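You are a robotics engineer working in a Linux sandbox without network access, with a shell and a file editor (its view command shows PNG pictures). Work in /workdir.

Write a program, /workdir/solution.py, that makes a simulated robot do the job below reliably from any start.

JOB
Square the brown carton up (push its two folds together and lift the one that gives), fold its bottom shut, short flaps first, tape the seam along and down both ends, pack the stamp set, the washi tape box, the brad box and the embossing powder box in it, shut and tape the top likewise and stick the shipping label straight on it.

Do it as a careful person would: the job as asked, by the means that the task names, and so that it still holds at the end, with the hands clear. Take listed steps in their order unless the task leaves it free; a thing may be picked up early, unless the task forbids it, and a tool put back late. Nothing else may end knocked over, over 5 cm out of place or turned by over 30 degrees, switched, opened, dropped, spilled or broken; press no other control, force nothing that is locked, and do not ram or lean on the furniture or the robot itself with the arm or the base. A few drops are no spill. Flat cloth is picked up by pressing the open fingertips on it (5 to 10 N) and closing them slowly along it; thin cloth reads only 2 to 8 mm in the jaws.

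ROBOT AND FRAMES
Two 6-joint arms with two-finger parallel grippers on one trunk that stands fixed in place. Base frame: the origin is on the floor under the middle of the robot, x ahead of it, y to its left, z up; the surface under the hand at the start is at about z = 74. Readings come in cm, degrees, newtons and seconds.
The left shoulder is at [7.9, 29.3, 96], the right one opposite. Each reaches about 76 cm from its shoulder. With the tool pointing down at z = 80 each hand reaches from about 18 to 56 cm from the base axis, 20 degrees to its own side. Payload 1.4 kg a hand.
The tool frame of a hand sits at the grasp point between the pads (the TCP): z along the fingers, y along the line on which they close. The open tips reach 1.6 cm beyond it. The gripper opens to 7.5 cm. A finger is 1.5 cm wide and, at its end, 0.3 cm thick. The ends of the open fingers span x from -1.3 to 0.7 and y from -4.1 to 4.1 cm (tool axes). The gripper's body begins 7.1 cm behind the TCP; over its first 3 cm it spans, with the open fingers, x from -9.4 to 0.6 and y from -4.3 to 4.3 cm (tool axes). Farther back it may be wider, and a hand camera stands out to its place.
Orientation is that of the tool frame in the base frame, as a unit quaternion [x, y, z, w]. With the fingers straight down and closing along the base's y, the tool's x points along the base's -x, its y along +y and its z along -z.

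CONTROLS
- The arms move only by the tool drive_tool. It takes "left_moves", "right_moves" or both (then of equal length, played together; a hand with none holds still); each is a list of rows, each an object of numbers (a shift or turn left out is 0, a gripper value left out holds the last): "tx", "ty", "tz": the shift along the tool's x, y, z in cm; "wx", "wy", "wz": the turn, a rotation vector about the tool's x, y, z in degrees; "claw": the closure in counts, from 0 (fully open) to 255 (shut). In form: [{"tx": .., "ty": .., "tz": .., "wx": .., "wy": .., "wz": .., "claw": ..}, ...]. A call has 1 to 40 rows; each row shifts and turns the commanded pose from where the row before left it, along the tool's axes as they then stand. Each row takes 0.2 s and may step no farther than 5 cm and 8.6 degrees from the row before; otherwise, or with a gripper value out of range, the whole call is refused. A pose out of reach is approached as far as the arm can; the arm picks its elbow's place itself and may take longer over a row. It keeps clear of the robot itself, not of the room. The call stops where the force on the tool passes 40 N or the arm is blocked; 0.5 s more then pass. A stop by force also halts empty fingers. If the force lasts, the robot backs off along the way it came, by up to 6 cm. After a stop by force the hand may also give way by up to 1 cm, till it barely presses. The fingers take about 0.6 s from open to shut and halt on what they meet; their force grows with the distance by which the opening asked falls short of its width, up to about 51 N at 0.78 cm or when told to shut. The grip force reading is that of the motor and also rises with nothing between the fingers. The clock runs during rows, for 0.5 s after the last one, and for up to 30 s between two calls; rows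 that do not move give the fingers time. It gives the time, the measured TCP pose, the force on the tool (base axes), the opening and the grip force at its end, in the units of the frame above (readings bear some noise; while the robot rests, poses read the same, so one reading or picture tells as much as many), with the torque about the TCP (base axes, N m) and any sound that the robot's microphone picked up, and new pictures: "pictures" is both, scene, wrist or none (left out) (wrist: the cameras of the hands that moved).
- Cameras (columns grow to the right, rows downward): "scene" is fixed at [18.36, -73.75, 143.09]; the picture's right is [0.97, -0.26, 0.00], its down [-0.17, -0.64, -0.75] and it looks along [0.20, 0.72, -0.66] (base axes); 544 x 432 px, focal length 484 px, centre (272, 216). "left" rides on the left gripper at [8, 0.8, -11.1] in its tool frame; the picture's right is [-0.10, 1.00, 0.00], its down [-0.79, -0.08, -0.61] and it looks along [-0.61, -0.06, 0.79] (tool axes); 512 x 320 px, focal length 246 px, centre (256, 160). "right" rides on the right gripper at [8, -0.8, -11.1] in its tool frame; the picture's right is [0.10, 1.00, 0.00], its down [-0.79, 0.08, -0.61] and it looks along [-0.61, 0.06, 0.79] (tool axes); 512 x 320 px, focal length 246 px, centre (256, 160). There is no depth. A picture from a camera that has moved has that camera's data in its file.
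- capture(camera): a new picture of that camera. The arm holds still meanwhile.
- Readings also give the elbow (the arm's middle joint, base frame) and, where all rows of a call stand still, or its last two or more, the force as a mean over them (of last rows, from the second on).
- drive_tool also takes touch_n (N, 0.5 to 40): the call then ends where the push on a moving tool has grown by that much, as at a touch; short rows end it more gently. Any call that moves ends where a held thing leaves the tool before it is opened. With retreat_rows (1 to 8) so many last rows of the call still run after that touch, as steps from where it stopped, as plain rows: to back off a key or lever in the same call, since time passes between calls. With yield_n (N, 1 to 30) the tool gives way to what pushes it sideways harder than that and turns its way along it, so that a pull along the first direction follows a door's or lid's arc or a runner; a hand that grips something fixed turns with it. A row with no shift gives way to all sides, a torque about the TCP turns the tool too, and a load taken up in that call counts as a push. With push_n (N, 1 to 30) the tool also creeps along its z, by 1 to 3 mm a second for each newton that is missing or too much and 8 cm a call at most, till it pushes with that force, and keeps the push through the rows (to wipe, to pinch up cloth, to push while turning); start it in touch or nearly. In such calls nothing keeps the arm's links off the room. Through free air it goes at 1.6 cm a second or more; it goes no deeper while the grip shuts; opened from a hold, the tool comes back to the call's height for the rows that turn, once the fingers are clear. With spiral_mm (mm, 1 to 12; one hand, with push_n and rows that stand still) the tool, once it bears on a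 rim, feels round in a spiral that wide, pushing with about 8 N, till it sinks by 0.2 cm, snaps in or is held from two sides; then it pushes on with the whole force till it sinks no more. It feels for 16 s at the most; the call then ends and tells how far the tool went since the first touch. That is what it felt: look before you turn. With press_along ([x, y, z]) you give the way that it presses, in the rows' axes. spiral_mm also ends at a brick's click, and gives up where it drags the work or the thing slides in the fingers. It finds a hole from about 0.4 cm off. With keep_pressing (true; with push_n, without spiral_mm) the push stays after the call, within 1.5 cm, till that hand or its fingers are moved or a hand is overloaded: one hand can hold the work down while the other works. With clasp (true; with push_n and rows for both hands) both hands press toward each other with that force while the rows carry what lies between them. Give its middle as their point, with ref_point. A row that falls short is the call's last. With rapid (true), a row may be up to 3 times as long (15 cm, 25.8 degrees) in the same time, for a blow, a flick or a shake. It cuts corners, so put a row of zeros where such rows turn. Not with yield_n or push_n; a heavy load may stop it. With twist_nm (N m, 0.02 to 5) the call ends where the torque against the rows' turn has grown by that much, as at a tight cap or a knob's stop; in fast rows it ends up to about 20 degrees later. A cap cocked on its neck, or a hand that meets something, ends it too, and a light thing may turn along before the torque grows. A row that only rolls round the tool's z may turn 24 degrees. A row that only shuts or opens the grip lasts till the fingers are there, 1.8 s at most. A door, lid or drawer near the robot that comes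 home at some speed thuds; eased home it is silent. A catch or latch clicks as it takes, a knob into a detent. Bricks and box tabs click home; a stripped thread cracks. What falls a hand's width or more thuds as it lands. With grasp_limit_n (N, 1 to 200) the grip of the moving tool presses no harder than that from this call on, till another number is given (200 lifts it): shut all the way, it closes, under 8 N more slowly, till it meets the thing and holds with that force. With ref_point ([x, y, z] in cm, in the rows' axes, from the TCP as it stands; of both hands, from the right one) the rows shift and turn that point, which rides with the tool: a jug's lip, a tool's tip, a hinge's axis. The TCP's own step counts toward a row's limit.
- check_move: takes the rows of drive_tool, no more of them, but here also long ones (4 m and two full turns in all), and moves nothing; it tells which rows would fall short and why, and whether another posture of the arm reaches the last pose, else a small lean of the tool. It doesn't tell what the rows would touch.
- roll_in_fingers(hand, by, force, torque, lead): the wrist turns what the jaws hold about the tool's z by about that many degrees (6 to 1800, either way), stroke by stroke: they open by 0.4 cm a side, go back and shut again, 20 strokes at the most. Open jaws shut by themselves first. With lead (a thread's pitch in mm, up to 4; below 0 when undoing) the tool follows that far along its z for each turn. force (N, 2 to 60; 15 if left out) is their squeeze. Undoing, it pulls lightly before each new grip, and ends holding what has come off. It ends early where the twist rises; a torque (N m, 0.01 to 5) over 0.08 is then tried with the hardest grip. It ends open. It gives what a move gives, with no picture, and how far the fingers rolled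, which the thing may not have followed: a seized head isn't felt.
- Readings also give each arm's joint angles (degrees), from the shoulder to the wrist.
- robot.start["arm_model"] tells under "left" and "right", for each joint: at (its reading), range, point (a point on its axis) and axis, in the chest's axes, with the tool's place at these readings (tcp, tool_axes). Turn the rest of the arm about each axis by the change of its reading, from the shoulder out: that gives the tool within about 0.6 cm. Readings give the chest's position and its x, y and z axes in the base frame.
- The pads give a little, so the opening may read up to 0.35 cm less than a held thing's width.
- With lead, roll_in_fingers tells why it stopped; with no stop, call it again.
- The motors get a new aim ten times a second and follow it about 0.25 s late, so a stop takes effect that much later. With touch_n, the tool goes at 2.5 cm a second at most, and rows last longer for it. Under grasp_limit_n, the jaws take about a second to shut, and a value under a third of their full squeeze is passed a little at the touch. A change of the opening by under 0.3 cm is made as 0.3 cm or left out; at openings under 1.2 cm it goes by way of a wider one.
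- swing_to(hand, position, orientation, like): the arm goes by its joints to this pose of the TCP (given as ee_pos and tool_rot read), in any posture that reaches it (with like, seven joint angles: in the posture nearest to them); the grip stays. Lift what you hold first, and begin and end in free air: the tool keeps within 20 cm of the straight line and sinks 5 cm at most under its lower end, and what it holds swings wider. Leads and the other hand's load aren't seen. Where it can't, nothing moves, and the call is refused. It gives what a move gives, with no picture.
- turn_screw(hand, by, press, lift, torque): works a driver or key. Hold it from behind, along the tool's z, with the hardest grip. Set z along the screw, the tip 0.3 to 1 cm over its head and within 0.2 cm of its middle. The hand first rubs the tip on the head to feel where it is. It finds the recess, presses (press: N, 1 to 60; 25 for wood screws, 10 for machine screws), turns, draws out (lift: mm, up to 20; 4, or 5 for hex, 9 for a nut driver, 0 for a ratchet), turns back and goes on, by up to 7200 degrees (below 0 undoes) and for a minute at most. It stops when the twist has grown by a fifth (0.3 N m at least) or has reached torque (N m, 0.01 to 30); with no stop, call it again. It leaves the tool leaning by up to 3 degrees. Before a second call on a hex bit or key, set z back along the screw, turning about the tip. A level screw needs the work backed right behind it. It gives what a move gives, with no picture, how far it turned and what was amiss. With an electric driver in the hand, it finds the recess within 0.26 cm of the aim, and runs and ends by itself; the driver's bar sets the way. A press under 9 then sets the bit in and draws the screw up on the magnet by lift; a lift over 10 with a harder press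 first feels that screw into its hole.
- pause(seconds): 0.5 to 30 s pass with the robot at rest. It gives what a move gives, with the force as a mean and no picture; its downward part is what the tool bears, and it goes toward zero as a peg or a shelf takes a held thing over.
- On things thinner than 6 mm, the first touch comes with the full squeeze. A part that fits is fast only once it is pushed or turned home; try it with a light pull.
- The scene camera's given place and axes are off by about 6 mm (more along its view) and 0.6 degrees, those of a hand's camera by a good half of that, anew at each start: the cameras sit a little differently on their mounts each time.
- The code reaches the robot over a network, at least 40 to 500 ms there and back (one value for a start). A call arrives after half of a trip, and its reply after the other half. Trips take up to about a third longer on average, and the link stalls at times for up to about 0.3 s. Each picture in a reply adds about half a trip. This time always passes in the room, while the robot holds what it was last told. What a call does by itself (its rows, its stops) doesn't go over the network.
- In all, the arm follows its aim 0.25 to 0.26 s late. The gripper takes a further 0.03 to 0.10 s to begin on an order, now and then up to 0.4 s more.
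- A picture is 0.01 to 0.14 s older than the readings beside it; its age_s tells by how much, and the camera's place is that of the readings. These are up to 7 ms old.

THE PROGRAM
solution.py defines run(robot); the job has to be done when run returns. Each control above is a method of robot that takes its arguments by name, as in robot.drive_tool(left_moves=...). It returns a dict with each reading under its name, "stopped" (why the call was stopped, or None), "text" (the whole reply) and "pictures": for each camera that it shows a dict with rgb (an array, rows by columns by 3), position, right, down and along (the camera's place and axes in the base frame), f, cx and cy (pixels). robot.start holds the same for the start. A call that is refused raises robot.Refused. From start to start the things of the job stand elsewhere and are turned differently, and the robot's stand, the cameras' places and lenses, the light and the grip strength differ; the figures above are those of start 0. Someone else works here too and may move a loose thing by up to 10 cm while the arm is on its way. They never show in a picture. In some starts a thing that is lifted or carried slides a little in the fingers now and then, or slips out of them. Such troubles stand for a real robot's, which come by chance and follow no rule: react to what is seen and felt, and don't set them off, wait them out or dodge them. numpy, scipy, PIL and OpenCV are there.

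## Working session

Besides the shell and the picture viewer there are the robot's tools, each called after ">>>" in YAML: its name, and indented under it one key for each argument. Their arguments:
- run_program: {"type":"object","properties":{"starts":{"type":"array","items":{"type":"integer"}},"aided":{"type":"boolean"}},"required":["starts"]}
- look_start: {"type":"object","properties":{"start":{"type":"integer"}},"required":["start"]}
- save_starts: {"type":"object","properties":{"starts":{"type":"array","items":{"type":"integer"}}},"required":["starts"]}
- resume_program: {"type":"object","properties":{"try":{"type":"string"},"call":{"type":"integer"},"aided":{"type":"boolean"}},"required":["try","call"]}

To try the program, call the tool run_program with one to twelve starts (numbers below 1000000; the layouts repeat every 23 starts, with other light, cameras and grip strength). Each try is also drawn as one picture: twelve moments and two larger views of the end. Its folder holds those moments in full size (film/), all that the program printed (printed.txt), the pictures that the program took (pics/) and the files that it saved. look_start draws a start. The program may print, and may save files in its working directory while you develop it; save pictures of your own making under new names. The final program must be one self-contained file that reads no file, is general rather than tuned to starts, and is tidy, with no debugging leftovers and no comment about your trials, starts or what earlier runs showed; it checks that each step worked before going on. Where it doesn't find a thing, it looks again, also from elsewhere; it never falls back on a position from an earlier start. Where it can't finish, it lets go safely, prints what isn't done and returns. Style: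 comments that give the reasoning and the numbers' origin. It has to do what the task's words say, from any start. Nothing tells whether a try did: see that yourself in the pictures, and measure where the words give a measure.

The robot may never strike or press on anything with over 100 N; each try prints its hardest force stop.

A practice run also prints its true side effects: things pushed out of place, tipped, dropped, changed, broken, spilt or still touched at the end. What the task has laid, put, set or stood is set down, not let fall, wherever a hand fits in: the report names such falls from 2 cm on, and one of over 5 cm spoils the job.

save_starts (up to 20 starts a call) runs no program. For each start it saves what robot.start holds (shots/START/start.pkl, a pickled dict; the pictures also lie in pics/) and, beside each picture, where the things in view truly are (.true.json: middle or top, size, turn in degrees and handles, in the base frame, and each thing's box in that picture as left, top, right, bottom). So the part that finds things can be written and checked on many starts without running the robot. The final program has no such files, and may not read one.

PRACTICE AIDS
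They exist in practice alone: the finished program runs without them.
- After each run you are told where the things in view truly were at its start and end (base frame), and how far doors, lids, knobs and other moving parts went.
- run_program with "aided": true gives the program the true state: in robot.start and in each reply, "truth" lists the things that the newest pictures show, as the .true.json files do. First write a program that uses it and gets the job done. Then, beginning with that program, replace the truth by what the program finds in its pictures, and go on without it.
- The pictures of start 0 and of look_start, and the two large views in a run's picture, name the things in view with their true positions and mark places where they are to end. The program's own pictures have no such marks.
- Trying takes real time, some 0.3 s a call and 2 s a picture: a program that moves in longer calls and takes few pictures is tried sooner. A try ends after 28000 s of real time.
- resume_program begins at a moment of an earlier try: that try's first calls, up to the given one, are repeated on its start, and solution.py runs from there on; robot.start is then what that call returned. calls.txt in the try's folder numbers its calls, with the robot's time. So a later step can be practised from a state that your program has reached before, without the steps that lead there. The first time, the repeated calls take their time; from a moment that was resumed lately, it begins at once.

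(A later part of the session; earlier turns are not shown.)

>>> run_program:
  starts: [55,56,52,46,51,54,28,31,25,44,39,42]
  aided: true

```text
start 55: the program ran to its end; ended at 561 s after 302 calls; force stops 0; side effects: tape gun was pushed out of place; picture: runs/134_start55/film.png
truly, at the start (base frame, cm): brown carton middle [52.9, -17.0, 74.2], turned -89.0 degrees; stamp set middle [37.0, -3.0, 75.5], turned 129.0 degrees; brown carton inside top [48.7, -17.1, 81.3], turned -89.0 degrees; washi tape box middle [41.7, 8.1, 75.9], turned 13.0 degrees; brad box middle [51.3, 1.0, 75.2], turned -9.0 degrees; embossing powder box middle [53.3, 9.1, 75.7], turned -30.0 degrees; shipping label middle [66.5, 7.7, 81.5], turned -89.0 degrees; brown carton front bottom flap middle [44.6, -17.2, 74.2], turned to 0.0 degrees (shut 90.0, open 0.0); brown carton left bottom flap middle [44.9, -14.2, 74.8], turned to 0.0 degrees (shut 90.0, open 0.0); brown carton back bottom flap middle [44.9, -31.2, 75.1], turned to 0.0 degrees (shut 90.0, open 0.0); brown carton left wall middle [52.9, -14.0, 74.8], turned to 2.0 degrees (shut 90.0, open 0.0); brown carton back wall middle [53.3, -31.0, 75.1], turned to 178.0 degrees (shut 90.0, open 0.0); brown carton left top flap middle [60.8, -13.8, 74.8], turned to 0.0 degrees (shut 90.0, open 0.0); brown carton front top flap middle [61.3, -16.8, 74.2], turned to 0.0 degrees (shut 90.0, open 0.0); brown carton back top flap middle [61.7, -30.8, 75.1], turned to 0.0 degrees (shut 90.0, open 0.0); red tape gun middle [52.4, -51.9, 76.9], turned 10.0 degrees
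truly, at the end (base frame, cm): brown carton middle [38.7, -18.9, 85.9], turned -69.0 degrees; stamp set middle [37.0, -3.0, 75.5], turned 129.0 degrees; washi tape box middle [41.7, 8.1, 75.9], turned 13.0 degrees; brad box middle [51.3, 1.0, 75.2], turned -9.0 degrees; embossing powder box middle [53.3, 9.1, 75.7], turned -30.0 degrees; shipping label middle [66.5, 7.7, 81.5], turned -89.0 degrees; brown carton front bottom flap middle [41.3, -17.9, 92.9], turned to 52.9 degrees (shut 90.0, open 0.0); brown carton left bottom flap middle [43.0, -10.5, 90.0], turned to 95.4 degrees (shut 90.0, open 0.0); brown carton back bottom flap middle [49.6, -15.4, 92.8], turned to 53.2 degrees (shut 90.0, open 0.0); brown carton right bottom flap middle [48.0, -22.8, 89.7], turned to 99.3 degrees (shut 90.0, open 0.0); brown carton left wall middle [41.8, -7.1, 85.9], turned to 87.2 degrees (shut 90.0, open 0.0); brown carton front top flap middle [38.6, -18.9, 77.5], turned to -0.5 degrees (shut 90.0, open 0.0); brown carton back wall middle [52.3, -14.4, 85.9], turned to 92.8 degrees (shut 90.0, open 0.0); brown carton left top flap middle [41.8, -7.1, 77.9], turned to 0.0 degrees (shut 90.0, open 0.0); brown carton back top flap middle [52.2, -14.4, 77.5], turned to 2.0 degrees (shut 90.0, open 0.0)
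truly, parts that move: brown carton front bottom flap turns from 90 (shut) to 0 (open) degrees: 0 at the start, -1.7 to 90.5 on the way, 52.9 at the end; brown carton left bottom flap turns from 90 (shut) to 0 (open) degrees: 0 at the start, 0 to 157.2 on the way, 95.4 at the end; brown carton back bottom flap turns from 90 (shut) to 0 (open) degrees: 0 at the start, -2.1 to 90.6 on the way, 53.2 at the end; brown carton left wall turns from 90 (shut) to 0 (open) degrees: 2 at the start, 2 to 135 on the way, 87.2 at the end; brown carton back wall turns from 90 (shut) to 0 (open) degrees: 178 at the start, 45 to 178 on the way, 92.8 at the end; brown carton left top flap turns from 90 (shut) to 0 (open) degrees: 0 at the start, 0 to 0 on the way, 0 at the end; brown carton front top flap turns from 90 (shut) to 0 (open) degrees: 0 at the start, -0.6 to 0.8 on the way, -0.5 at the end; brown carton back top flap turns from 90 (shut) to 0 (open) degrees: 0 at the start, 0 to 2.8 on the way, 2 at the end

start 56: the program ran to its end; ended at 511 s after 274 calls; force stops 0; side effects: tape gun was pushed out of place; picture: runs/134_start56/film.png
truly, at the start (base frame, cm): brown carton middle [47.1, -4.6, 74.2], turned -81.0 degrees; stamp set middle [41.1, 11.3, 75.5], turned 160.0 degrees; brown carton inside top [43.0, -5.3, 81.3], turned -81.0 degrees; washi tape box middle [36.1, 21.1, 75.9], turned 12.0 degrees; brad box middle [51.4, 12.5, 75.2], turned 61.0 degrees; embossing powder box middle [55.5, 21.7, 75.7], turned -23.0 degrees; shipping label middle [65.6, 17.2, 81.5], turned -92.0 degrees; brown carton front bottom flap middle [38.8, -5.9, 74.2], turned to 0.0 degrees (shut 90.0, open 0.0); brown carton left bottom flap middle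 [38.8, -2.8, 74.8], turned to 0.0 degrees (shut 90.0, open 0.0); brown carton back bottom flap middle [40.9, -19.7, 75.1], turned to 0.0 degrees (shut 90.0, open 0.0); brown carton right bottom flap middle [41.8, -22.6, 74.4], turned to -0.0 degrees (shut 90.0, open 0.0); brown carton left wall middle [46.7, -1.6, 74.8], turned to 2.0 degrees (shut 90.0, open 0.0); brown carton back wall middle [49.2, -18.4, 75.1], turned to 178.0 degrees (shut 90.0, open 0.0); brown carton right wall middle [49.7, -21.4, 74.4], turned to 2.0 degrees (shut 90.0, open 0.0); brown carton left top flap middle [54.6, -0.4, 74.8], turned to 0.0 degrees (shut 90.0, open 0.0); brown carton front top flap middle [55.4, -3.4, 74.2], turned to 0.0 degrees (shut 90.0, open 0.0)
truly, at the end (base frame, cm): brown carton middle [32.6, -15.9, 85.9], turned -65.0 degrees; stamp set middle [41.1, 11.3, 75.5], turned 160.0 degrees; washi tape box middle [36.1, 21.1, 75.9], turned 12.0 degrees; brad box middle [51.4, 12.5, 75.2], turned 61.0 degrees; embossing powder box middle [55.5, 21.7, 75.7], turned -23.0 degrees; shipping label middle [65.6, 17.2, 81.5], turned -92.0 degrees; brown carton front bottom flap middle [35.2, -14.6, 92.9], turned to 53.0 degrees (shut 90.0, open 0.0); brown carton left bottom flap middle [36.3, -7.2, 90.0], turned to 95.7 degrees (shut 90.0, open 0.0); brown carton right bottom flap middle [42.2, -19.0, 89.9], turned to 97.4 degrees (shut 90.0, open 0.0); brown carton back bottom flap middle [43.3, -11.5, 92.9], turned to 52.9 degrees (shut 90.0, open 0.0); brown carton right wall middle [43.6, -22.3, 85.9], turned to 87.2 degrees (shut 90.0, open 0.0); brown carton left wall middle [34.9, -3.9, 85.9], turned to 87.2 degrees (shut 90.0, open 0.0); brown carton back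 wall middle [45.9, -10.3, 85.9], turned to 92.8 degrees (shut 90.0, open 0.0); brown carton right top flap middle [43.5, -22.3, 77.9], turned to -0.0 degrees (shut 90.0, open 0.0); brown carton left top flap middle [34.9, -3.9, 77.9], turned to 0.0 degrees (shut 90.0, open 0.0); brown carton front top flap middle [32.7, -15.8, 77.5], turned to 1.2 degrees (shut 90.0, open 0.0)
truly, parts that move: brown carton front bottom flap turns from 90 (shut) to 0 (open) degrees: 0 at the start, -2.4 to 90.5 on the way, 53 at the end; brown carton left bottom flap turns from 90 (shut) to 0 (open) degrees: 0 at the start, 0 to 157.6 on the way, 95.7 at the end; brown carton back bottom flap turns from 90 (shut) to 0 (open) degrees: 0 at the start, -3.8 to 90.5 on the way, 52.9 at the end; brown carton right bottom flap turns from 90 (shut) to 0 (open) degrees: -0 at the start, -0 to 160.5 on the way, 97.4 at the end; brown carton left wall turns from 90 (shut) to 0 (open) degrees: 2 at the start, 2 to 135 on the way, 87.2 at the end; brown carton back wall turns from 90 (shut) to 0 (open) degrees: 178 at the start, 45 to 178 on the way, 92.8 at the end; brown carton right wall turns from 90 (shut) to 0 (open) degrees: 2 at the start, 2 to 135 on the way, 87.2 at the end; brown carton left top flap turns from 90 (shut) to 0 (open) degrees: 0 at the start, 0 to 0 on the way, 0 at the end

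start 52: the program ran to its end; ended at 534 s after 281 calls; force stops 0; side effects: tape gun was pushed out of place; picture: runs/134_start52/film.png
truly, at the start (base frame, cm): brown carton middle [32.3, -4.4, 74.2], turned -80.0 degrees; stamp set middle [53.8, 0.6, 75.5], turned 176.0 degrees; brown carton inside top [28.2, -5.1, 81.3], turned -80.0 degrees; washi tape box middle [29.9, 23.7, 75.9], turned 105.0 degrees; brad box middle [44.7, 15.9, 75.2], turned -120.0 degrees; embossing powder box middle [30.8, 14.0, 75.7], turned 142.0 degrees; shipping label middle [57.8, 22.3, 81.5], turned -94.0 degrees; brown carton back wall middle [34.7, -18.2, 75.1], turned to 178.0 degrees (shut 90.0, open 0.0); brown carton back bottom flap middle [26.4, -19.6, 75.1], turned to 0.0 degrees (shut 90.0, open 0.0); brown carton front bottom flap middle [24.1, -5.8, 74.2], turned to 0.0 degrees (shut 90.0, open 0.0); brown carton left wall middle [31.8, -1.4, 74.8], turned to 2.0 degrees (shut 90.0, open 0.0); brown carton left bottom flap middle [23.9, -2.8, 74.8], turned to 0.0 degrees (shut 90.0, open 0.0); brown carton back top flap middle [43.0, -16.8, 75.1], turned to 0.0 degrees (shut 90.0, open 0.0); brown carton front top flap middle [40.6, -3.0, 74.2], turned to 0.0 degrees (shut 90.0, open 0.0); brown carton left top flap middle [39.7, -0.1, 74.8], turned to 0.0 degrees (shut 90.0, open 0.0); red tape gun middle [42.4, -36.9, 76.9], turned 10.0 degrees
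truly, at the end (base frame, cm): brown carton middle [32.9, -15.7, 85.9], turned -68.0 degrees; stamp set middle [53.8, 0.6, 75.5], turned 176.0 degrees; brown carton inside top [39.5, -12.9, 90.1], turned -68.0 degrees; washi tape box middle [29.9, 23.7, 75.9], turned 105.0 degrees; brad box middle [44.7, 15.9, 75.2], turned -120.0 degrees; embossing powder box middle [26.1, 12.8, 75.7], turned 146.0 degrees; shipping label middle [57.8, 22.3, 81.5], turned -94.0 degrees; brown carton front bottom flap middle [35.5, -14.6, 92.9], turned to 52.9 degrees (shut 90.0, open 0.0); brown carton right bottom flap middle [42.3, -19.3, 89.8], turned to 97.9 degrees (shut 90.0, open 0.0); brown carton right wall middle [43.5, -22.6, 85.9], turned to 87.2 degrees (shut 90.0, open 0.0); brown carton back bottom flap middle [43.8, -11.9, 92.9], turned to 52.9 degrees (shut 90.0, open 0.0); brown carton left bottom flap middle [37.0, -7.1, 90.0], turned to 95.5 degrees (shut 90.0, open 0.0); brown carton left wall middle [35.8, -3.8, 85.9], turned to 87.2 degrees (shut 90.0, open 0.0); brown carton back wall middle [46.4, -10.8, 85.9], turned to 92.8 degrees (shut 90.0, open 0.0); brown carton right top flap middle [43.5, -22.6, 77.9], turned to -0.0 degrees (shut 90.0, open 0.0); brown carton front top flap middle [32.9, -15.7, 77.5], turned to -0.1 degrees (shut 90.0, open 0.0)
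truly, parts that move: brown carton back wall turns from 90 (shut) to 0 (open) degrees: 178 at the start, 45 to 178 on the way, 92.8 at the end; brown carton back bottom flap turns from 90 (shut) to 0 (open) degrees: 0 at the start, -1.5 to 90.5 on the way, 52.9 at the end; brown carton front bottom flap turns from 90 (shut) to 0 (open) degrees: 0 at the start, -1.9 to 90.5 on the way, 52.9 at the end; brown carton left wall turns from 90 (shut) to 0 (open) degrees: 2 at the start, 2 to 135 on the way, 87.2 at the end; brown carton left bottom flap turns from 90 (shut) to 0 (open) degrees: 0 at the start, 0 to 157.3 on the way, 95.5 at the end; brown carton back top flap turns from 90 (shut) to 0 (open) degrees: 0 at the start, 0 to 2.9 on the way, 1.7 at the end; brown carton front top flap turns from 90 (shut) to 0 (open) degrees: 0 at the start, -0.7 to 1.4 on the way, -0.1 at the end; brown carton left top flap turns from 90 (shut) to 0 (open) degrees: 0 at the start, 0 to 2.4 on the way, 1.3 at the end

start 46: the program ran to its end; ended at 582 s after 309 calls; force stops 0; side effects: tape gun was pushed out of place; picture: runs/134_start46/film.png
truly, at the start (base frame, cm): stamp set middle [30.0, 6.8, 75.5], turned 0.0 degrees; brown carton inside top [27.8, -8.9, 81.3], turned -81.0 degrees; washi tape box middle [29.7, 13.8, 75.9], turned -170.0 degrees; brad box middle [50.7, 0.7, 75.2], turned -5.0 degrees; embossing powder box middle [44.0, 10.8, 75.7], turned 153.0 degrees; shipping label middle [56.9, 12.6, 81.5], turned -93.0 degrees; brown carton left bottom flap middle [23.6, -6.6, 74.8], turned to 0.0 degrees (shut 90.0, open 0.0); brown carton front bottom flap middle [23.7, -9.6, 74.2], turned to 0.0 degrees (shut 90.0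, open 0.0); brown carton left wall middle [31.5, -5.3, 74.8], turned to 2.0 degrees (shut 90.0, open 0.0); brown carton left top flap middle [39.4, -4.0, 74.8], turned to 0.0 degrees (shut 90.0, open 0.0); brown carton back bottom flap middle [26.0, -23.4, 75.1], turned to 0.0 degrees (shut 90.0, open 0.0); brown carton front top flap middle [40.3, -6.9, 74.2], turned to 0.0 degrees (shut 90.0, open 0.0); brown carton back wall middle [34.3, -22.0, 75.1], turned to 178.0 degrees (shut 90.0, open 0.0); brown carton back top flap middle [42.6, -20.7, 75.1], turned to 0.0 degrees (shut 90.0, open 0.0)
truly, at the end (base frame, cm): brown carton middle [32.8, -15.5, 85.9], turned -70.0 degrees; stamp set middle [30.0, 6.8, 75.5], turned 0.0 degrees; washi tape box middle [29.7, 13.8, 75.9], turned -170.0 degrees; brad box middle [52.4, 0.3, 75.2], turned 15.0 degrees; embossing powder box middle [44.0, 10.8, 75.7], turned 153.0 degrees; shipping label middle [56.9, 12.6, 81.5], turned -93.0 degrees; brown carton front bottom flap middle [35.4, -14.5, 92.9], turned to 52.9 degrees (shut 90.0, open 0.0); brown carton right bottom flap middle [42.1, -19.5, 89.8], turned to 99.0 degrees (shut 90.0, open 0.0); brown carton left bottom flap middle [37.1, -7.2, 90.0], turned to 95.6 degrees (shut 90.0, open 0.0); brown carton back bottom flap middle [43.8, -12.1, 92.9], turned to 52.7 degrees (shut 90.0, open 0.0); brown carton right wall middle [43.2, -22.9, 85.9], turned to 87.2 degrees (shut 90.0, open 0.0); brown carton left wall middle [36.0, -3.8, 85.9], turned to 87.2 degrees (shut 90.0, open 0.0); brown carton front top flap middle [32.8, -15.5, 77.5], turned to 0.5 degrees (shut 90.0, open 0.0); brown carton back wall middle [46.4, -11.1, 85.9], turned to 92.8 degrees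 (shut 90.0, open 0.0); brown carton right top flap middle [43.1, -22.9, 77.9], turned to 0.0 degrees (shut 90.0, open 0.0); brown carton left top flap middle [36.1, -3.8, 77.9], turned to 0.4 degrees (shut 90.0, open 0.0)
truly, parts that move: brown carton left bottom flap turns from 90 (shut) to 0 (open) degrees: 0 at the start, 0 to 157.4 on the way, 95.6 at the end; brown carton front bottom flap turns from 90 (shut) to 0 (open) degrees: 0 at the start, -1.9 to 90.5 on the way, 52.9 at the end; brown carton left wall turns from 90 (shut) to 0 (open) degrees: 2 at the start, 2 to 135 on the way, 87.2 at the end; brown carton left top flap turns from 90 (shut) to 0 (open) degrees: 0 at the start, 0 to 0.5 on the way, 0.4 at the end; brown carton back bottom flap turns from 90 (shut) to 0 (open) degrees: 0 at the start, -2.2 to 90.6 on the way, 52.7 at the end; brown carton front top flap turns from 90 (shut) to 0 (open) degrees: 0 at the start, -0.4 to 1.3 on the way, 0.5 at the end; brown carton back wall turns from 90 (shut) to 0 (open) degrees: 178 at the start, 45 to 178 on the way, 92.8 at the end; brown carton back top flap turns from 90 (shut) to 0 (open) degrees: 0 at the start, 0 to 1.7 on the way, 1.2 at the end

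start 51: the program ran to its end; ended at 726 s after 348 calls; force stops 0; side effects: tape gun was pushed out of place; picture: runs/134_start51/film.png
truly, at the start (base frame, cm): stamp set middle [40.9, -5.5, 75.5], turned 5.0 degrees; brown carton inside top [38.3, -20.7, 81.3], turned -90.0 degrees; washi tape box middle [37.2, 6.5, 75.9], turned 82.0 degrees; brad box middle [60.1, -11.7, 75.2], turned 122.0 degrees; embossing powder box middle [51.8, 6.2, 75.7], turned 171.0 degrees; shipping label middle [61.0, 1.3, 81.5], turned -90.0 degrees; brown carton left bottom flap middle [34.5, -17.7, 74.8], turned to 0.0 degrees (shut 90.0, open 0.0); brown carton front bottom flap middle [34.1, -20.7, 74.2], turned to 0.0 degrees (shut 90.0, open 0.0); brown carton left wall middle [42.5, -17.7, 74.8], turned to 2.0 degrees (shut 90.0, open 0.0); brown carton back bottom flap middle [34.1, -34.7, 75.1], turned to 0.0 degrees (shut 90.0, open 0.0); brown carton back wall middle [42.5, -34.7, 75.1], turned to 178.0 degrees (shut 90.0, open 0.0); brown carton right bottom flap middle [34.5, -37.7, 74.4], turned to -0.0 degrees (shut 90.0, open 0.0); brown carton left top flap middle [50.5, -17.7, 74.8], turned to 0.0 degrees (shut 90.0, open 0.0); brown carton right wall middle [42.5, -37.8, 74.4], turned to 2.0 degrees (shut 90.0, open 0.0); brown carton front top flap middle [50.9, -20.7, 74.2], turned to 0.0 degrees (shut 90.0, open 0.0); brown carton back top flap middle [50.9, -34.7, 75.1], turned to 0.0 degrees (shut 90.0, open 0.0)
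truly, at the end (base frame, cm): brown carton middle [35.2, -18.0, 85.9], turned -56.0 degrees; stamp set middle [49.5, -4.8, 75.5], turned -1.0 degrees; washi tape box middle [37.2, 6.5, 75.9], turned 82.0 degrees; brad box middle [60.1, -11.7, 75.2], turned 122.0 degrees; embossing powder box middle [51.8, 6.2, 75.7], turned 171.0 degrees; shipping label middle [61.0, 1.3, 81.5], turned -90.0 degrees; brown carton front bottom flap middle [37.5, -16.4, 92.9], turned to 52.9 degrees (shut 90.0, open 0.0); brown carton right bottom flap middle [45.2, -19.7, 89.8], turned to 99.0 degrees (shut 90.0, open 0.0); brown carton back bottom flap middle [45.0, -12.1, 92.9], turned to 53.0 degrees (shut 90.0, open 0.0); brown carton left bottom flap middle [37.4, -8.8, 90.0], turned to 95.4 degrees (shut 90.0, open 0.0); brown carton right wall middle [47.0, -22.7, 85.9], turned to 87.2 degrees (shut 90.0, open 0.0); brown carton back wall middle [47.4, -10.5, 85.9], turned to 92.8 degrees (shut 90.0, open 0.0); brown carton left wall middle [35.6, -5.8, 85.9], turned to 87.2 degrees (shut 90.0, open 0.0); brown carton front top flap middle [35.2, -18.0, 77.5], turned to 1.1 degrees (shut 90.0, open 0.0); brown carton right top flap middle [47.0, -22.7, 77.9], turned to -0.0 degrees (shut 90.0, open 0.0); brown carton back top flap middle [47.4, -10.5, 77.5], turned to 0.3 degrees (shut 90.0, open 0.0)
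truly, parts that move: brown carton left bottom flap turns from 90 (shut) to 0 (open) degrees: 0 at the start, 0 to 157.3 on the way, 95.4 at the end; brown carton front bottom flap turns from 90 (shut) to 0 (open) degrees: 0 at the start, -2.1 to 90.5 on the way, 52.9 at the end; brown carton left wall turns from 90 (shut) to 0 (open) degrees: 2 at the start, 2 to 135 on the way, 87.2 at the end; brown carton back bottom flap turns from 90 (shut) to 0 (open) degrees: 0 at the start, -2.4 to 90.6 on the way, 53 at the end; brown carton back wall turns from 90 (shut) to 0 (open) degrees: 178 at the start, 45 to 178 on the way, 92.8 at the end; brown carton right bottom flap turns from 90 (shut) to 0 (open) degrees: -0 at the start, -0 to 163.3 on the way, 99 at the end; brown carton left top flap turns from 90 (shut) to 0 (open) degrees: 0 at the start, 0 to 0 on the way, 0 at the end; brown carton right wall turns from 90 (shut) to 0 (open) degrees: 2 at the start, 2 to 135 on the way, 87.2 at the end
recover in shut1 # 306

start 54: the program ran to its end; ended at 650 s after 342 calls; force stops 0; side effects: tape gun was pushed out of place; picture: runs/134_start54/film.png
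truly, at the start (base frame, cm): stamp set middle [48.3, -5.4, 75.5], turned 163.0 degrees; brown carton inside top [41.8, -22.7, 81.3], turned -80.0 degrees; washi tape box middle [40.6, 3.5, 75.9], turned -34.0 degrees; brad box middle [57.2, -4.2, 75.2], turned 96.0 degrees; embossing powder box middle [52.8, 5.7, 75.7], turned -22.0 degrees; shipping label middle [65.8, 2.5, 81.5], turned -93.0 degrees; brown carton left bottom flap middle [37.6, -20.4, 74.8], turned to 0.0 degrees (shut 90.0, open 0.0); brown carton front bottom flap middle [37.7, -23.4, 74.2], turned to 0.0 degrees (shut 90.0, open 0.0); brown carton back bottom flap middle [40.0, -37.2, 75.1], turned to 0.0 degrees (shut 90.0, open 0.0); brown carton left wall middle [45.4, -19.0, 74.8], turned to 2.0 degrees (shut 90.0, open 0.0); brown carton right bottom flap middle [40.9, -40.1, 74.4], turned to -0.0 degrees (shut 90.0, open 0.0); brown carton back wall middle [48.3, -35.8, 75.1], turned to 178.0 degrees (shut 90.0, open 0.0); brown carton right wall middle [48.8, -38.8, 74.4], turned to 2.0 degrees (shut 90.0, open 0.0); brown carton left top flap middle [53.3, -17.7, 74.8], turned to 0.0 degrees (shut 90.0, open 0.0); brown carton front top flap middle [54.2, -20.6, 74.2], turned to 0.0 degrees (shut 90.0, open 0.0); brown carton back top flap middle [56.5, -34.4, 75.1], turned to 0.0 degrees (shut 90.0, open 0.0)
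truly, at the end (base frame, cm): brown carton middle [36.9, -23.4, 85.9], turned -52.0 degrees; stamp set middle [49.0, -4.6, 75.5], turned 152.0 degrees; brown carton inside top [42.6, -19.1, 90.1], turned -52.0 degrees; washi tape box middle [40.6, 3.5, 75.9], turned -34.0 degrees; brad box middle [57.2, -4.2, 75.2], turned 96.0 degrees; embossing powder box middle [52.8, 5.7, 75.7], turned -22.0 degrees; shipping label middle [65.8, 2.5, 81.5], turned -93.0 degrees; brown carton front bottom flap middle [39.2, -21.7, 92.9], turned to 52.8 degrees (shut 90.0, open 0.0); brown carton back bottom flap middle [46.4, -17.0, 92.9], turned to 53.0 degrees (shut 90.0, open 0.0); brown carton right bottom flap middle [47.0, -24.5, 89.7], turned to 99.3 degrees (shut 90.0, open 0.0); brown carton left bottom flap middle [38.6, -14.2, 90.0], turned to 95.3 degrees (shut 90.0, open 0.0); brown carton left wall middle [36.6, -11.2, 85.9], turned to 87.2 degrees (shut 90.0, open 0.0); brown carton right wall middle [49.0, -27.4, 85.9], turned to 87.2 degrees (shut 90.0, open 0.0); brown carton back wall middle [48.7, -15.2, 85.9], turned to 92.8 degrees (shut 90.0, open 0.0); brown carton front top flap middle [37.0, -23.4, 77.5], turned to 0.5 degrees (shut 90.0, open 0.0); brown carton right top flap middle [49.0, -27.4, 77.9], turned to -0.0 degrees (shut 90.0, open 0.0)
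truly, parts that move: brown carton left bottom flap turns from 90 (shut) to 0 (open) degrees: 0 at the start, 0 to 157.7 on the way, 95.3 at the end; brown carton front bottom flap turns from 90 (shut) to 0 (open) degrees: 0 at the start, -1.8 to 90.5 on the way, 52.8 at the end; brown carton back bottom flap turns from 90 (shut) to 0 (open) degrees: 0 at the start, -1.9 to 90.6 on the way, 53 at the end; brown carton left wall turns from 90 (shut) to 0 (open) degrees: 2 at the start, 2 to 135 on the way, 87.2 at the end; brown carton right bottom flap turns from 90 (shut) to 0 (open) degrees: -0 at the start, -0 to 164.1 on the way, 99.3 at the end; brown carton back wall turns from 90 (shut) to 0 (open) degrees: 178 at the start, 45 to 178 on the way, 92.8 at the end; brown carton right wall turns from 90 (shut) to 0 (open) degrees: 2 at the start, 2 to 135 on the way, 87.2 at the end; brown carton left top flap turns from 90 (shut) to 0 (open) degrees: 0 at the start, 0 to 0 on the way, 0 at the end
recover in shut1 # 292

start 28: the program ran to its end; ended at 601 s after 322 calls; force stops 0; side effects: tape gun was pushed out of place; picture: runs/134_start28/film.png
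truly, at the start (base frame, cm): brown carton middle [42.5, -20.8, 74.2], turned -90.0 degrees; stamp set middle [40.9, -5.5, 75.5], turned 5.0 degrees; brown carton inside top [38.3, -20.8, 81.3], turned -90.0 degrees; washi tape box middle [37.2, 6.5, 75.9], turned 82.0 degrees; brad box middle [60.1, -11.7, 75.2], turned 122.0 degrees; embossing powder box middle [51.8, 6.2, 75.7], turned 171.0 degrees; shipping label middle [61.0, 1.2, 81.5], turned -90.0 degrees; brown carton back bottom flap middle [34.1, -34.7, 75.1], turned to 0.0 degrees (shut 90.0, open 0.0); brown carton front bottom flap middle [34.1, -20.8, 74.2], turned to 0.0 degrees (shut 90.0, open 0.0); brown carton back wall middle [42.5, -34.7, 75.1], turned to 178.0 degrees (shut 90.0, open 0.0); brown carton left bottom flap middle [34.5, -17.7, 74.8], turned to 0.0 degrees (shut 90.0, open 0.0); brown carton left wall middle [42.5, -17.7, 74.8], turned to 2.0 degrees (shut 90.0, open 0.0); brown carton back top flap middle [50.9, -34.7, 75.1], turned to 0.0 degrees (shut 90.0, open 0.0); brown carton front top flap middle [50.9, -20.8, 74.2], turned to 0.0 degrees (shut 90.0, open 0.0); brown carton left top flap middle [50.5, -17.7, 74.8], turned to 0.0 degrees (shut 90.0, open 0.0); red tape gun middle [47.4, -56.9, 76.9], turned 10.0 degrees
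truly, at the end (base frame, cm): brown carton middle [32.7, -23.2, 85.9], turned -67.0 degrees; stamp set middle [40.9, -5.5, 75.5], turned 5.0 degrees; washi tape box middle [37.2, 6.5, 75.9], turned 82.0 degrees; brad box middle [60.1, -11.7, 75.2], turned 122.0 degrees; embossing powder box middle [51.8, 6.2, 75.7], turned 171.0 degrees; shipping label middle [61.0, 1.2, 81.5], turned -90.0 degrees; brown carton front bottom flap middle [35.3, -22.1, 92.9], turned to 52.7 degrees (shut 90.0, open 0.0); brown carton left bottom flap middle [36.7, -14.6, 90.0], turned to 95.6 degrees (shut 90.0, open 0.0); brown carton right bottom flap middle [42.2, -26.7, 89.8], turned to 98.1 degrees (shut 90.0, open 0.0); brown carton back bottom flap middle [43.5, -19.3, 92.9], turned to 52.9 degrees (shut 90.0, open 0.0); brown carton left wall middle [35.4, -11.3, 85.9], turned to 87.2 degrees (shut 90.0, open 0.0); brown carton right wall middle [43.4, -30.0, 85.9], turned to 87.2 degrees (shut 90.0, open 0.0); brown carton back wall middle [46.1, -18.2, 85.9], turned to 92.8 degrees (shut 90.0, open 0.0); brown carton front top flap middle [32.7, -23.2, 77.5], turned to 0.5 degrees (shut 90.0, open 0.0); brown carton left top flap middle [35.4, -11.3, 77.9], turned to 0.0 degrees (shut 90.0, open 0.0); brown carton right top flap middle [43.4, -30.0, 77.9], turned to -0.0 degrees (shut 90.0, open 0.0)
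truly, parts that move: brown carton back bottom flap turns from 90 (shut) to 0 (open) degrees: 0 at the start, -4.3 to 90.6 on the way, 52.9 at the end; brown carton front bottom flap turns from 90 (shut) to 0 (open) degrees: 0 at the start, -2.7 to 90.4 on the way, 52.7 at the end; brown carton back wall turns from 90 (shut) to 0 (open) degrees: 178 at the start, 45 to 178 on the way, 92.8 at the end; brown carton left bottom flap turns from 90 (shut) to 0 (open) degrees: 0 at the start, 0 to 157.4 on the way, 95.6 at the end; brown carton left wall turns from 90 (shut) to 0 (open) degrees: 2 at the start, 2 to 135 on the way, 87.2 at the end; brown carton back top flap turns from 90 (shut) to 0 (open) degrees: 0 at the start, 0 to 2.3 on the way, 1.4 at the end; brown carton front top flap turns from 90 (shut) to 0 (open) degrees: 0 at the start, -0.2 to 1.5 on the way, 0.5 at the end; brown carton left top flap turns from 90 (shut) to 0 (open) degrees: 0 at the start, 0 to 0 on the way, 0 at the end

start 31: the program ran to its end; ended at 553 s after 320 calls; force stops 0; side effects: tape gun was pushed out of place; picture: runs/134_start31/film.png
truly, at the start (base frame, cm): brown carton middle [45.9, -22.0, 74.2], turned -80.0 degrees; stamp set middle [48.3, -5.5, 75.5], turned 163.0 degrees; brown carton inside top [41.8, -22.7, 81.3], turned -80.0 degrees; washi tape box middle [40.6, 3.5, 75.9], turned -35.0 degrees; brad box middle [57.2, -4.2, 75.2], turned 96.0 degrees; embossing powder box middle [52.8, 5.7, 75.7], turned -22.0 degrees; shipping label middle [65.8, 2.5, 81.5], turned -93.0 degrees; brown carton front bottom flap middle [37.7, -23.4, 74.2], turned to 0.0 degrees (shut 90.0, open 0.0); brown carton back bottom flap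 middle [40.0, -37.2, 75.1], turned to 0.0 degrees (shut 90.0, open 0.0); brown carton left bottom flap middle [37.5, -20.4, 74.8], turned to 0.0 degrees (shut 90.0, open 0.0); brown carton left wall middle [45.4, -19.1, 74.8], turned to 2.0 degrees (shut 90.0, open 0.0); brown carton back wall middle [48.3, -35.8, 75.1], turned to 178.0 degrees (shut 90.0, open 0.0); brown carton left top flap middle [53.3, -17.7, 74.8], turned to 0.0 degrees (shut 90.0, open 0.0); brown carton front top flap middle [54.2, -20.6, 74.2], turned to 0.0 degrees (shut 90.0, open 0.0); brown carton back top flap middle [56.5, -34.4, 75.1], turned to 0.0 degrees (shut 90.0, open 0.0); red tape gun middle [52.4, -56.9, 76.9], turned 10.0 degrees
truly, at the end (base frame, cm): brown carton middle [35.0, -23.0, 85.9], turned -65.0 degrees; stamp set middle [48.3, -5.5, 75.5], turned 163.0 degrees; washi tape box middle [40.6, 3.5, 75.9], turned -35.0 degrees; brad box middle [57.2, -4.2, 75.2], turned 96.0 degrees; embossing powder box middle [52.8, 5.7, 75.7], turned -22.0 degrees; shipping label middle [65.8, 2.5, 81.5], turned -93.0 degrees; brown carton front bottom flap middle [37.5, -21.8, 92.9], turned to 51.5 degrees (shut 90.0, open 0.0); brown carton left bottom flap middle [38.6, -14.3, 90.0], turned to 95.0 degrees (shut 90.0, open 0.0); brown carton right bottom flap middle [44.6, -26.2, 89.9], turned to 96.9 degrees (shut 90.0, open 0.0); brown carton back bottom flap middle [45.7, -18.7, 92.9], turned to 52.9 degrees (shut 90.0, open 0.0); brown carton left wall middle [37.3, -11.0, 85.9], turned to 87.2 degrees (shut 90.0, open 0.0); brown carton right wall middle [45.9, -29.5, 85.9], turned to 87.2 degrees (shut 90.0, open 0.0); brown carton front top flap middle [35.0, -23.0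, 77.5], turned to 0.7 degrees (shut 90.0, open 0.0); brown carton back wall middle [48.2, -17.5, 85.9], turned to 92.8 degrees (shut 90.0, open 0.0); brown carton left top flap middle [37.3, -11.0, 77.9], turned to 0.0 degrees (shut 90.0, open 0.0); brown carton right top flap middle [45.9, -29.5, 77.9], turned to -0.0 degrees (shut 90.0, open 0.0)
truly, parts that move: brown carton front bottom flap turns from 90 (shut) to 0 (open) degrees: 0 at the start, -3.3 to 88.3 on the way, 51.5 at the end; brown carton back bottom flap turns from 90 (shut) to 0 (open) degrees: 0 at the start, -4.1 to 90.5 on the way, 52.9 at the end; brown carton left bottom flap turns from 90 (shut) to 0 (open) degrees: 0 at the start, 0 to 156.6 on the way, 95 at the end; brown carton left wall turns from 90 (shut) to 0 (open) degrees: 2 at the start, 2 to 135 on the way, 87.2 at the end; brown carton back wall turns from 90 (shut) to 0 (open) degrees: 178 at the start, 45 to 178 on the way, 92.8 at the end; brown carton left top flap turns from 90 (shut) to 0 (open) degrees: 0 at the start, 0 to 0 on the way, 0 at the end; brown carton front top flap turns from 90 (shut) to 0 (open) degrees: 0 at the start, 0 to 1.4 on the way, 0.7 at the end; brown carton back top flap turns from 90 (shut) to 0 (open) degrees: 0 at the start, 0 to 1.6 on the way, 1.3 at the end

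start 25: the program ran to its end; ended at 618 s after 328 calls; force stops 0; side effects: tape gun was pushed out of place; picture: runs/134_start25/film.png
truly, at the start (base frame, cm): stamp set middle [29.1, 4.6, 75.5], turned 161.0 degrees; brown carton inside top [25.3, -15.5, 81.3], turned -68.0 degrees; washi tape box middle [23.1, 16.6, 75.9], turned -5.0 degrees; brad box middle [41.5, 8.3, 75.2], turned -69.0 degrees; embossing powder box middle [49.5, -10.8, 75.7], turned -55.0 degrees; shipping label middle [53.1, 12.2, 81.5], turned -93.0 degrees; brown carton back wall middle [34.5, -26.9, 75.1], turned to 178.0 degrees (shut 90.0, open 0.0); brown carton back top flap middle [42.2, -23.7, 75.1], turned to 0.0 degrees (shut 90.0, open 0.0); brown carton left wall middle [28.0, -11.1, 74.8], turned to 2.0 degrees (shut 90.0, open 0.0); brown carton front top flap middle [36.9, -10.7, 74.2], turned to 0.0 degrees (shut 90.0, open 0.0); brown carton right wall middle [35.6, -29.7, 74.4], turned to 2.0 degrees (shut 90.0, open 0.0); brown carton left top flap middle [35.4, -8.1, 74.8], turned to 0.0 degrees (shut 90.0, open 0.0); brown carton back bottom flap middle [26.7, -30.1, 75.1], turned to 0.0 degrees (shut 90.0, open 0.0); brown carton front bottom flap middle [21.4, -17.1, 74.2], turned to 0.0 degrees (shut 90.0, open 0.0); brown carton left bottom flap middle [20.6, -14.2, 74.8], turned to 0.0 degrees (shut 90.0, open 0.0); brown carton right bottom flap middle [28.2, -32.7, 74.4], turned to -0.0 degrees (shut 90.0, open 0.0)
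truly, at the end (base frame, cm): brown carton middle [31.5, -18.1, 85.9], turned -66.0 degrees; stamp set middle [23.8, 8.9, 75.5], turned 161.0 degrees; washi tape box middle [23.1, 16.6, 75.9], turned -5.0 degrees; brad box middle [41.5, 8.3, 75.2], turned -69.0 degrees; shipping label middle [53.1, 12.2, 81.5], turned -93.0 degrees; brown carton front bottom flap middle [34.1, -16.9, 92.9], turned to 52.9 degrees (shut 90.0, open 0.0); brown carton right bottom flap middle [41.0, -21.5, 89.8], turned to 99.1 degrees (shut 90.0, open 0.0); brown carton back bottom flap middle [42.3, -14.0, 92.9], turned to 53.0 degrees (shut 90.0, open 0.0); brown carton left bottom flap middle [35.4, -9.5, 90.0], turned to 95.4 degrees (shut 90.0, open 0.0); brown carton right wall middle [42.3, -24.8, 85.9], turned to 87.2 degrees (shut 90.0, open 0.0); brown carton front top flap middle [31.5, -18.0, 77.5], turned to 0.5 degrees (shut 90.0, open 0.0); brown carton left wall middle [34.1, -6.1, 85.9], turned to 87.2 degrees (shut 90.0, open 0.0); brown carton back wall middle [44.9, -12.9, 85.9], turned to 92.8 degrees (shut 90.0, open 0.0); brown carton right top flap middle [42.3, -24.8, 77.9], turned to 0.0 degrees (shut 90.0, open 0.0); brown carton left top flap middle [34.2, -6.2, 77.9], turned to 1.2 degrees (shut 90.0, open 0.0); brown carton back top flap middle [44.8, -12.9, 77.5], turned to 1.3 degrees (shut 90.0, open 0.0)
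truly, parts that move: brown carton back wall turns from 90 (shut) to 0 (open) degrees: 178 at the start, 45 to 178 on the way, 92.8 at the end; brown carton back top flap turns from 90 (shut) to 0 (open) degrees: 0 at the start, 0 to 1.3 on the way, 1.3 at the end; brown carton left wall turns from 90 (shut) to 0 (open) degrees: 2 at the start, 2 to 135 on the way, 87.2 at the end; brown carton front top flap turns from 90 (shut) to 0 (open) degrees: 0 at the start, 0 to 1.4 on the way, 0.5 at the end; brown carton right wall turns from 90 (shut) to 0 (open) degrees: 2 at the start, 2 to 135 on the way, 87.2 at the end; brown carton left top flap turns from 90 (shut) to 0 (open) degrees: 0 at the start, 0 to 1.9 on the way, 1.2 at the end; brown carton back bottom flap turns from 90 (shut) to 0 (open) degrees: 0 at the start, -1.7 to 90.6 on the way, 53 at the end; brown carton front bottom flap turns from 90 (shut) to 0 (open) degrees: 0 at the start, -1.9 to 90.5 on the way, 52.9 at the end

start 44: the program ran to its end; ended at 440 s after 255 calls; force stops 0; side effects: tape gun was pushed out of place; picture: runs/134_start44/film.png
truly, at the start (base frame, cm): brown carton middle [40.6, -6.4, 74.2], turned -80.0 degrees; stamp set middle [37.6, 12.7, 75.5], turned 8.0 degrees; brown carton inside top [36.5, -7.1, 81.3], turned -80.0 degrees; washi tape box middle [36.7, 21.0, 75.9], turned 9.0 degrees; brad box middle [50.7, 10.2, 75.2], turned 174.0 degrees; embossing powder box middle [53.7, 18.4, 75.7], turned -105.0 degrees; shipping label middle [69.9, 17.0, 81.5], turned -82.0 degrees; brown carton front bottom flap middle [32.4, -7.8, 74.2], turned to 0.0 degrees (shut 90.0, open 0.0); brown carton left bottom flap middle [32.2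, -4.8, 74.8], turned to 0.0 degrees (shut 90.0, open 0.0); brown carton back bottom flap middle [34.8, -21.6, 75.1], turned to 0.0 degrees (shut 90.0, open 0.0); brown carton right bottom flap middle [35.7, -24.5, 74.4], turned to -0.0 degrees (shut 90.0, open 0.0); brown carton left wall middle [40.1, -3.4, 74.8], turned to 2.0 degrees (shut 90.0, open 0.0); brown carton back wall middle [43.0, -20.2, 75.1], turned to 178.0 degrees (shut 90.0, open 0.0); brown carton right wall middle [43.5, -23.2, 74.4], turned to 2.0 degrees (shut 90.0, open 0.0); brown carton left top flap middle [48.0, -2.1, 74.8], turned to 0.0 degrees (shut 90.0, open 0.0); brown carton front top flap middle [48.9, -5.0, 74.2], turned to 0.0 degrees (shut 90.0, open 0.0)
truly, at the end (base frame, cm): brown carton middle [32.7, -10.4, 85.9], turned -72.0 degrees; stamp set middle [37.6, 12.7, 75.5], turned 8.0 degrees; washi tape box middle [36.7, 21.0, 75.9], turned 9.0 degrees; brad box middle [50.7, 10.2, 75.2], turned 174.0 degrees; embossing powder box middle [53.7, 18.4, 75.7], turned -105.0 degrees; shipping label middle [69.9, 17.0, 81.5], turned -82.0 degrees; brown carton front bottom flap middle [35.4, -9.5, 92.9], turned to 52.8 degrees (shut 90.0, open 0.0); brown carton right bottom flap middle [41.9, -14.7, 89.8], turned to 98.6 degrees (shut 90.0, open 0.0); brown carton left bottom flap middle [37.4, -2.2, 90.0], turned to 95.6 degrees (shut 90.0, open 0.0); brown carton back bottom flap middle [43.8, -7.4, 92.9], turned to 52.9 degrees (shut 90.0, open 0.0); brown carton right wall middle [42.8, -18.1, 85.9], turned to 87.2 degrees (shut 90.0, open 0.0); brown carton left wall middle [36.5, 1.2, 85.9], turned to 87.2 degrees (shut 90.0, open 0.0); brown carton back wall middle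 [46.5, -6.5, 85.9], turned to 92.8 degrees (shut 90.0, open 0.0); brown carton front top flap middle [32.7, -10.4, 77.5], turned to 0.4 degrees (shut 90.0, open 0.0); brown carton right top flap middle [42.8, -18.1, 77.9], turned to -0.0 degrees (shut 90.0, open 0.0); brown carton left top flap middle [36.5, 1.2, 77.9], turned to 0.4 degrees (shut 90.0, open 0.0)
truly, parts that move: brown carton front bottom flap turns from 90 (shut) to 0 (open) degrees: 0 at the start, 0 to 90.5 on the way, 52.8 at the end; brown carton left bottom flap turns from 90 (shut) to 0 (open) degrees: 0 at the start, 0 to 157.5 on the way, 95.6 at the end; brown carton back bottom flap turns from 90 (shut) to 0 (open) degrees: 0 at the start, -0.1 to 90.6 on the way, 52.9 at the end; brown carton right bottom flap turns from 90 (shut) to 0 (open) degrees: -0 at the start, -0 to 162.5 on the way, 98.6 at the end; brown carton left wall turns from 90 (shut) to 0 (open) degrees: 2 at the start, 2 to 135 on the way, 87.2 at the end; brown carton back wall turns from 90 (shut) to 0 (open) degrees: 178 at the start, 45 to 178 on the way, 92.8 at the end; brown carton right wall turns from 90 (shut) to 0 (open) degrees: 2 at the start, 2 to 135 on the way, 87.2 at the end; brown carton left top flap turns from 90 (shut) to 0 (open) degrees: 0 at the start, 0 to 0.5 on the way, 0.4 at the end

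start 39: the program ran to its end; ended at 513 s after 283 calls; force stops 0; side effects: tape gun was pushed out of place; picture: runs/134_start39/film.png
truly, at the start (base frame, cm): stamp set middle [40.2, 1.9, 75.5], turned -114.0 degrees; brown carton inside top [44.8, -13.3, 81.3], turned -118.0 degrees; washi tape box middle [37.3, 11.6, 75.9], turned 2.0 degrees; brad box middle [53.1, 1.6, 75.2], turned -144.0 degrees; embossing powder box middle [52.2, 10.7, 75.7], turned -10.0 degrees; shipping label middle [64.6, 6.6, 81.5], turned -85.0 degrees; brown carton back bottom flap middle [34.6, -23.8, 75.1], turned to 0.0 degrees (shut 90.0, open 0.0); brown carton back wall middle [42.1, -27.7, 75.1], turned to 178.0 degrees (shut 90.0, open 0.0); brown carton right wall middle [40.6, -30.4, 74.4], turned to 2.0 degrees (shut 90.0, open 0.0); brown carton front bottom flap middle [41.1, -11.4, 74.2], turned to 0.0 degrees (shut 90.0, open 0.0); brown carton left bottom flap middle [42.9, -8.9, 74.8], turned to 0.0 degrees (shut 90.0, open 0.0); brown carton back top flap middle [49.5, -31.6, 75.1], turned to 0.0 degrees (shut 90.0, open 0.0); brown carton left wall middle [50.0, -12.6, 74.8], turned to 2.0 degrees (shut 90.0, open 0.0); brown carton front top flap middle [56.0, -19.2, 74.2], turned to 0.0 degrees (shut 90.0, open 0.0); brown carton left top flap middle [57.0, -16.4, 74.8], turned to 0.0 degrees (shut 90.0, open 0.0); red tape gun middle [47.4, -51.9, 76.9], turned 10.0 degrees
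truly, at the end (base frame, cm): brown carton middle [31.9, -17.8, 85.9], turned -75.0 degrees; stamp set middle [39.4, 2.1, 75.5], turned -125.0 degrees; brown carton inside top [38.8, -15.9, 90.1], turned -75.0 degrees; washi tape box middle [37.3, 11.6, 75.9], turned 2.0 degrees; brad box middle [53.1, 1.6, 75.2], turned -144.0 degrees; embossing powder box middle [52.2, 10.7, 75.7], turned -10.0 degrees; shipping label middle [64.6, 6.6, 81.5], turned -85.0 degrees; brown carton left bottom flap middle [37.0, -9.8, 90.0], turned to 95.9 degrees (shut 90.0, open 0.0); brown carton front bottom flap middle [34.7, -17.0, 92.9], turned to 52.8 degrees (shut 90.0, open 0.0); brown carton back bottom flap middle [43.2, -15.4, 92.9], turned to 52.9 degrees (shut 90.0, open 0.0); brown carton left wall middle [36.3, -6.4, 85.9], turned to 87.2 degrees (shut 90.0, open 0.0); brown carton back wall middle [45.9, -14.7, 85.9], turned to 92.8 degrees (shut 90.0, open 0.0); brown carton right bottom flap middle [40.8, -22.6, 89.8], turned to 98.9 degrees (shut 90.0, open 0.0); brown carton left top flap middle [36.3, -6.4, 77.9], turned to 0.0 degrees (shut 90.0, open 0.0); brown carton right wall middle [41.6, -26.0, 85.9], turned to 87.2 degrees (shut 90.0, open 0.0); brown carton front top flap middle [31.9, -17.8, 77.5], turned to 0.2 degrees (shut 90.0, open 0.0)
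truly, parts that move: brown carton back bottom flap turns from 90 (shut) to 0 (open) degrees: 0 at the start, -2.3 to 90.6 on the way, 52.9 at the end; brown carton back wall turns from 90 (shut) to 0 (open) degrees: 178 at the start, 45 to 178 on the way, 92.8 at the end; brown carton right wall turns from 90 (shut) to 0 (open) degrees: 2 at the start, 2 to 135 on the way, 87.2 at the end; brown carton front bottom flap turns from 90 (shut) to 0 (open) degrees: 0 at the start, -1.6 to 90.5 on the way, 52.8 at the end; brown carton left bottom flap turns from 90 (shut) to 0 (open) degrees: 0 at the start, 0 to 158 on the way, 95.9 at the end; brown carton back top flap turns from 90 (shut) to 0 (open) degrees: 0 at the start, 0 to 2.3 on the way, 1.6 at the end; brown carton left wall turns from 90 (shut) to 0 (open) degrees: 2 at the start, 2 to 135 on the way, 87.2 at the end; brown carton front top flap turns from 90 (shut) to 0 (open) degrees: 0 at the start, -0.1 to 1.6 on the way, 0.2 at the end

start 42: the program ran to its end; ended at 586 s after 317 calls; force stops 0; side effects: tape gun was pushed out of place; picture: runs/134_start42/film.png
truly, at the start (base frame, cm): brown carton middle [42.5, -15.8, 74.2], turned -90.0 degrees; stamp set middle [41.1, 0.3, 75.5], turned -62.0 degrees; brown carton inside top [38.3, -15.8, 81.3], turned -90.0 degrees; washi tape box middle [35.0, 10.3, 75.9], turned 0.0 degrees; brad box middle [51.6, 3.4, 75.2], turned 120.0 degrees; embossing powder box middle [59.3, -6.8, 75.7], turned 103.0 degrees; shipping label middle [61.0, 6.2, 81.5], turned -90.0 degrees; brown carton left bottom flap middle [34.5, -12.7, 74.8], turned to 0.0 degrees (shut 90.0, open 0.0); brown carton front bottom flap middle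 [34.1, -15.8, 74.2], turned to 0.0 degrees (shut 90.0, open 0.0); brown carton back bottom flap middle [34.1, -29.7, 75.1], turned to 0.0 degrees (shut 90.0, open 0.0); brown carton left wall middle [42.5, -12.7, 74.8], turned to 2.0 degrees (shut 90.0, open 0.0); brown carton back wall middle [42.5, -29.7, 75.1], turned to 178.0 degrees (shut 90.0, open 0.0); brown carton left top flap middle [50.5, -12.7, 74.8], turned to 0.0 degrees (shut 90.0, open 0.0); brown carton front top flap middle [50.9, -15.8, 74.2], turned to 0.0 degrees (shut 90.0, open 0.0); brown carton back top flap middle [50.9, -29.7, 75.1], turned to 0.0 degrees (shut 90.0, open 0.0)
truly, at the end (base frame, cm): brown carton middle [35.5, -18.0, 85.9], turned -67.0 degrees; stamp set middle [41.1, 0.3, 75.5], turned -62.0 degrees; brown carton inside top [42.1, -15.2, 90.1], turned -67.0 degrees; washi tape box middle [35.0, 10.3, 75.9], turned 0.0 degrees; brad box middle [51.6, 3.4, 75.2], turned 120.0 degrees; embossing powder box middle [59.3, -6.8, 75.7], turned 103.0 degrees; shipping label middle [61.0, 6.2, 81.5], turned -90.0 degrees; brown carton front bottom flap middle [38.1, -16.9, 92.9], turned to 52.9 degrees (shut 90.0, open 0.0); brown carton left bottom flap middle [39.5, -9.4, 90.0], turned to 95.6 degrees (shut 90.0, open 0.0); brown carton right bottom flap middle [45.0, -21.6, 89.8], turned to 98.1 degrees (shut 90.0, open 0.0); brown carton back bottom flap middle [46.4, -14.1, 92.9], turned to 52.9 degrees (shut 90.0, open 0.0); brown carton left wall middle [38.3, -6.1, 85.9], turned to 87.2 degrees (shut 90.0, open 0.0); brown carton right wall middle [46.2, -24.9, 85.9], turned to 87.2 degrees (shut 90.0, open 0.0); brown carton back wall middle [49.0, -13.0, 85.9],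 turned to 92.8 degrees (shut 90.0, open 0.0); brown carton front top flap middle [35.5, -17.9, 77.5], turned to 1.0 degrees (shut 90.0, open 0.0); brown carton left top flap middle [38.3, -6.1, 77.9], turned to 0.0 degrees (shut 90.0, open 0.0)
truly, parts that move: brown carton left bottom flap turns from 90 (shut) to 0 (open) degrees: 0 at the start, 0 to 157.5 on the way, 95.6 at the end; brown carton front bottom flap turns from 90 (shut) to 0 (open) degrees: 0 at the start, -1.5 to 90.5 on the way, 52.9 at the end; brown carton back bottom flap turns from 90 (shut) to 0 (open) degrees: 0 at the start, -2.2 to 90.5 on the way, 52.9 at the end; brown carton left wall turns from 90 (shut) to 0 (open) degrees: 2 at the start, 2 to 135 on the way, 87.2 at the end; brown carton back wall turns from 90 (shut) to 0 (open) degrees: 178 at the start, 45 to 178 on the way, 92.8 at the end; brown carton left top flap turns from 90 (shut) to 0 (open) degrees: 0 at the start, 0 to 0 on the way, 0 at the end; brown carton front top flap turns from 90 (shut) to 0 (open) degrees: 0 at the start, 0 to 1.9 on the way, 1 at the end; brown carton back top flap turns from 90 (shut) to 0 (open) degrees: 0 at the start, 0 to 1.9 on the way, 1 at the end
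```

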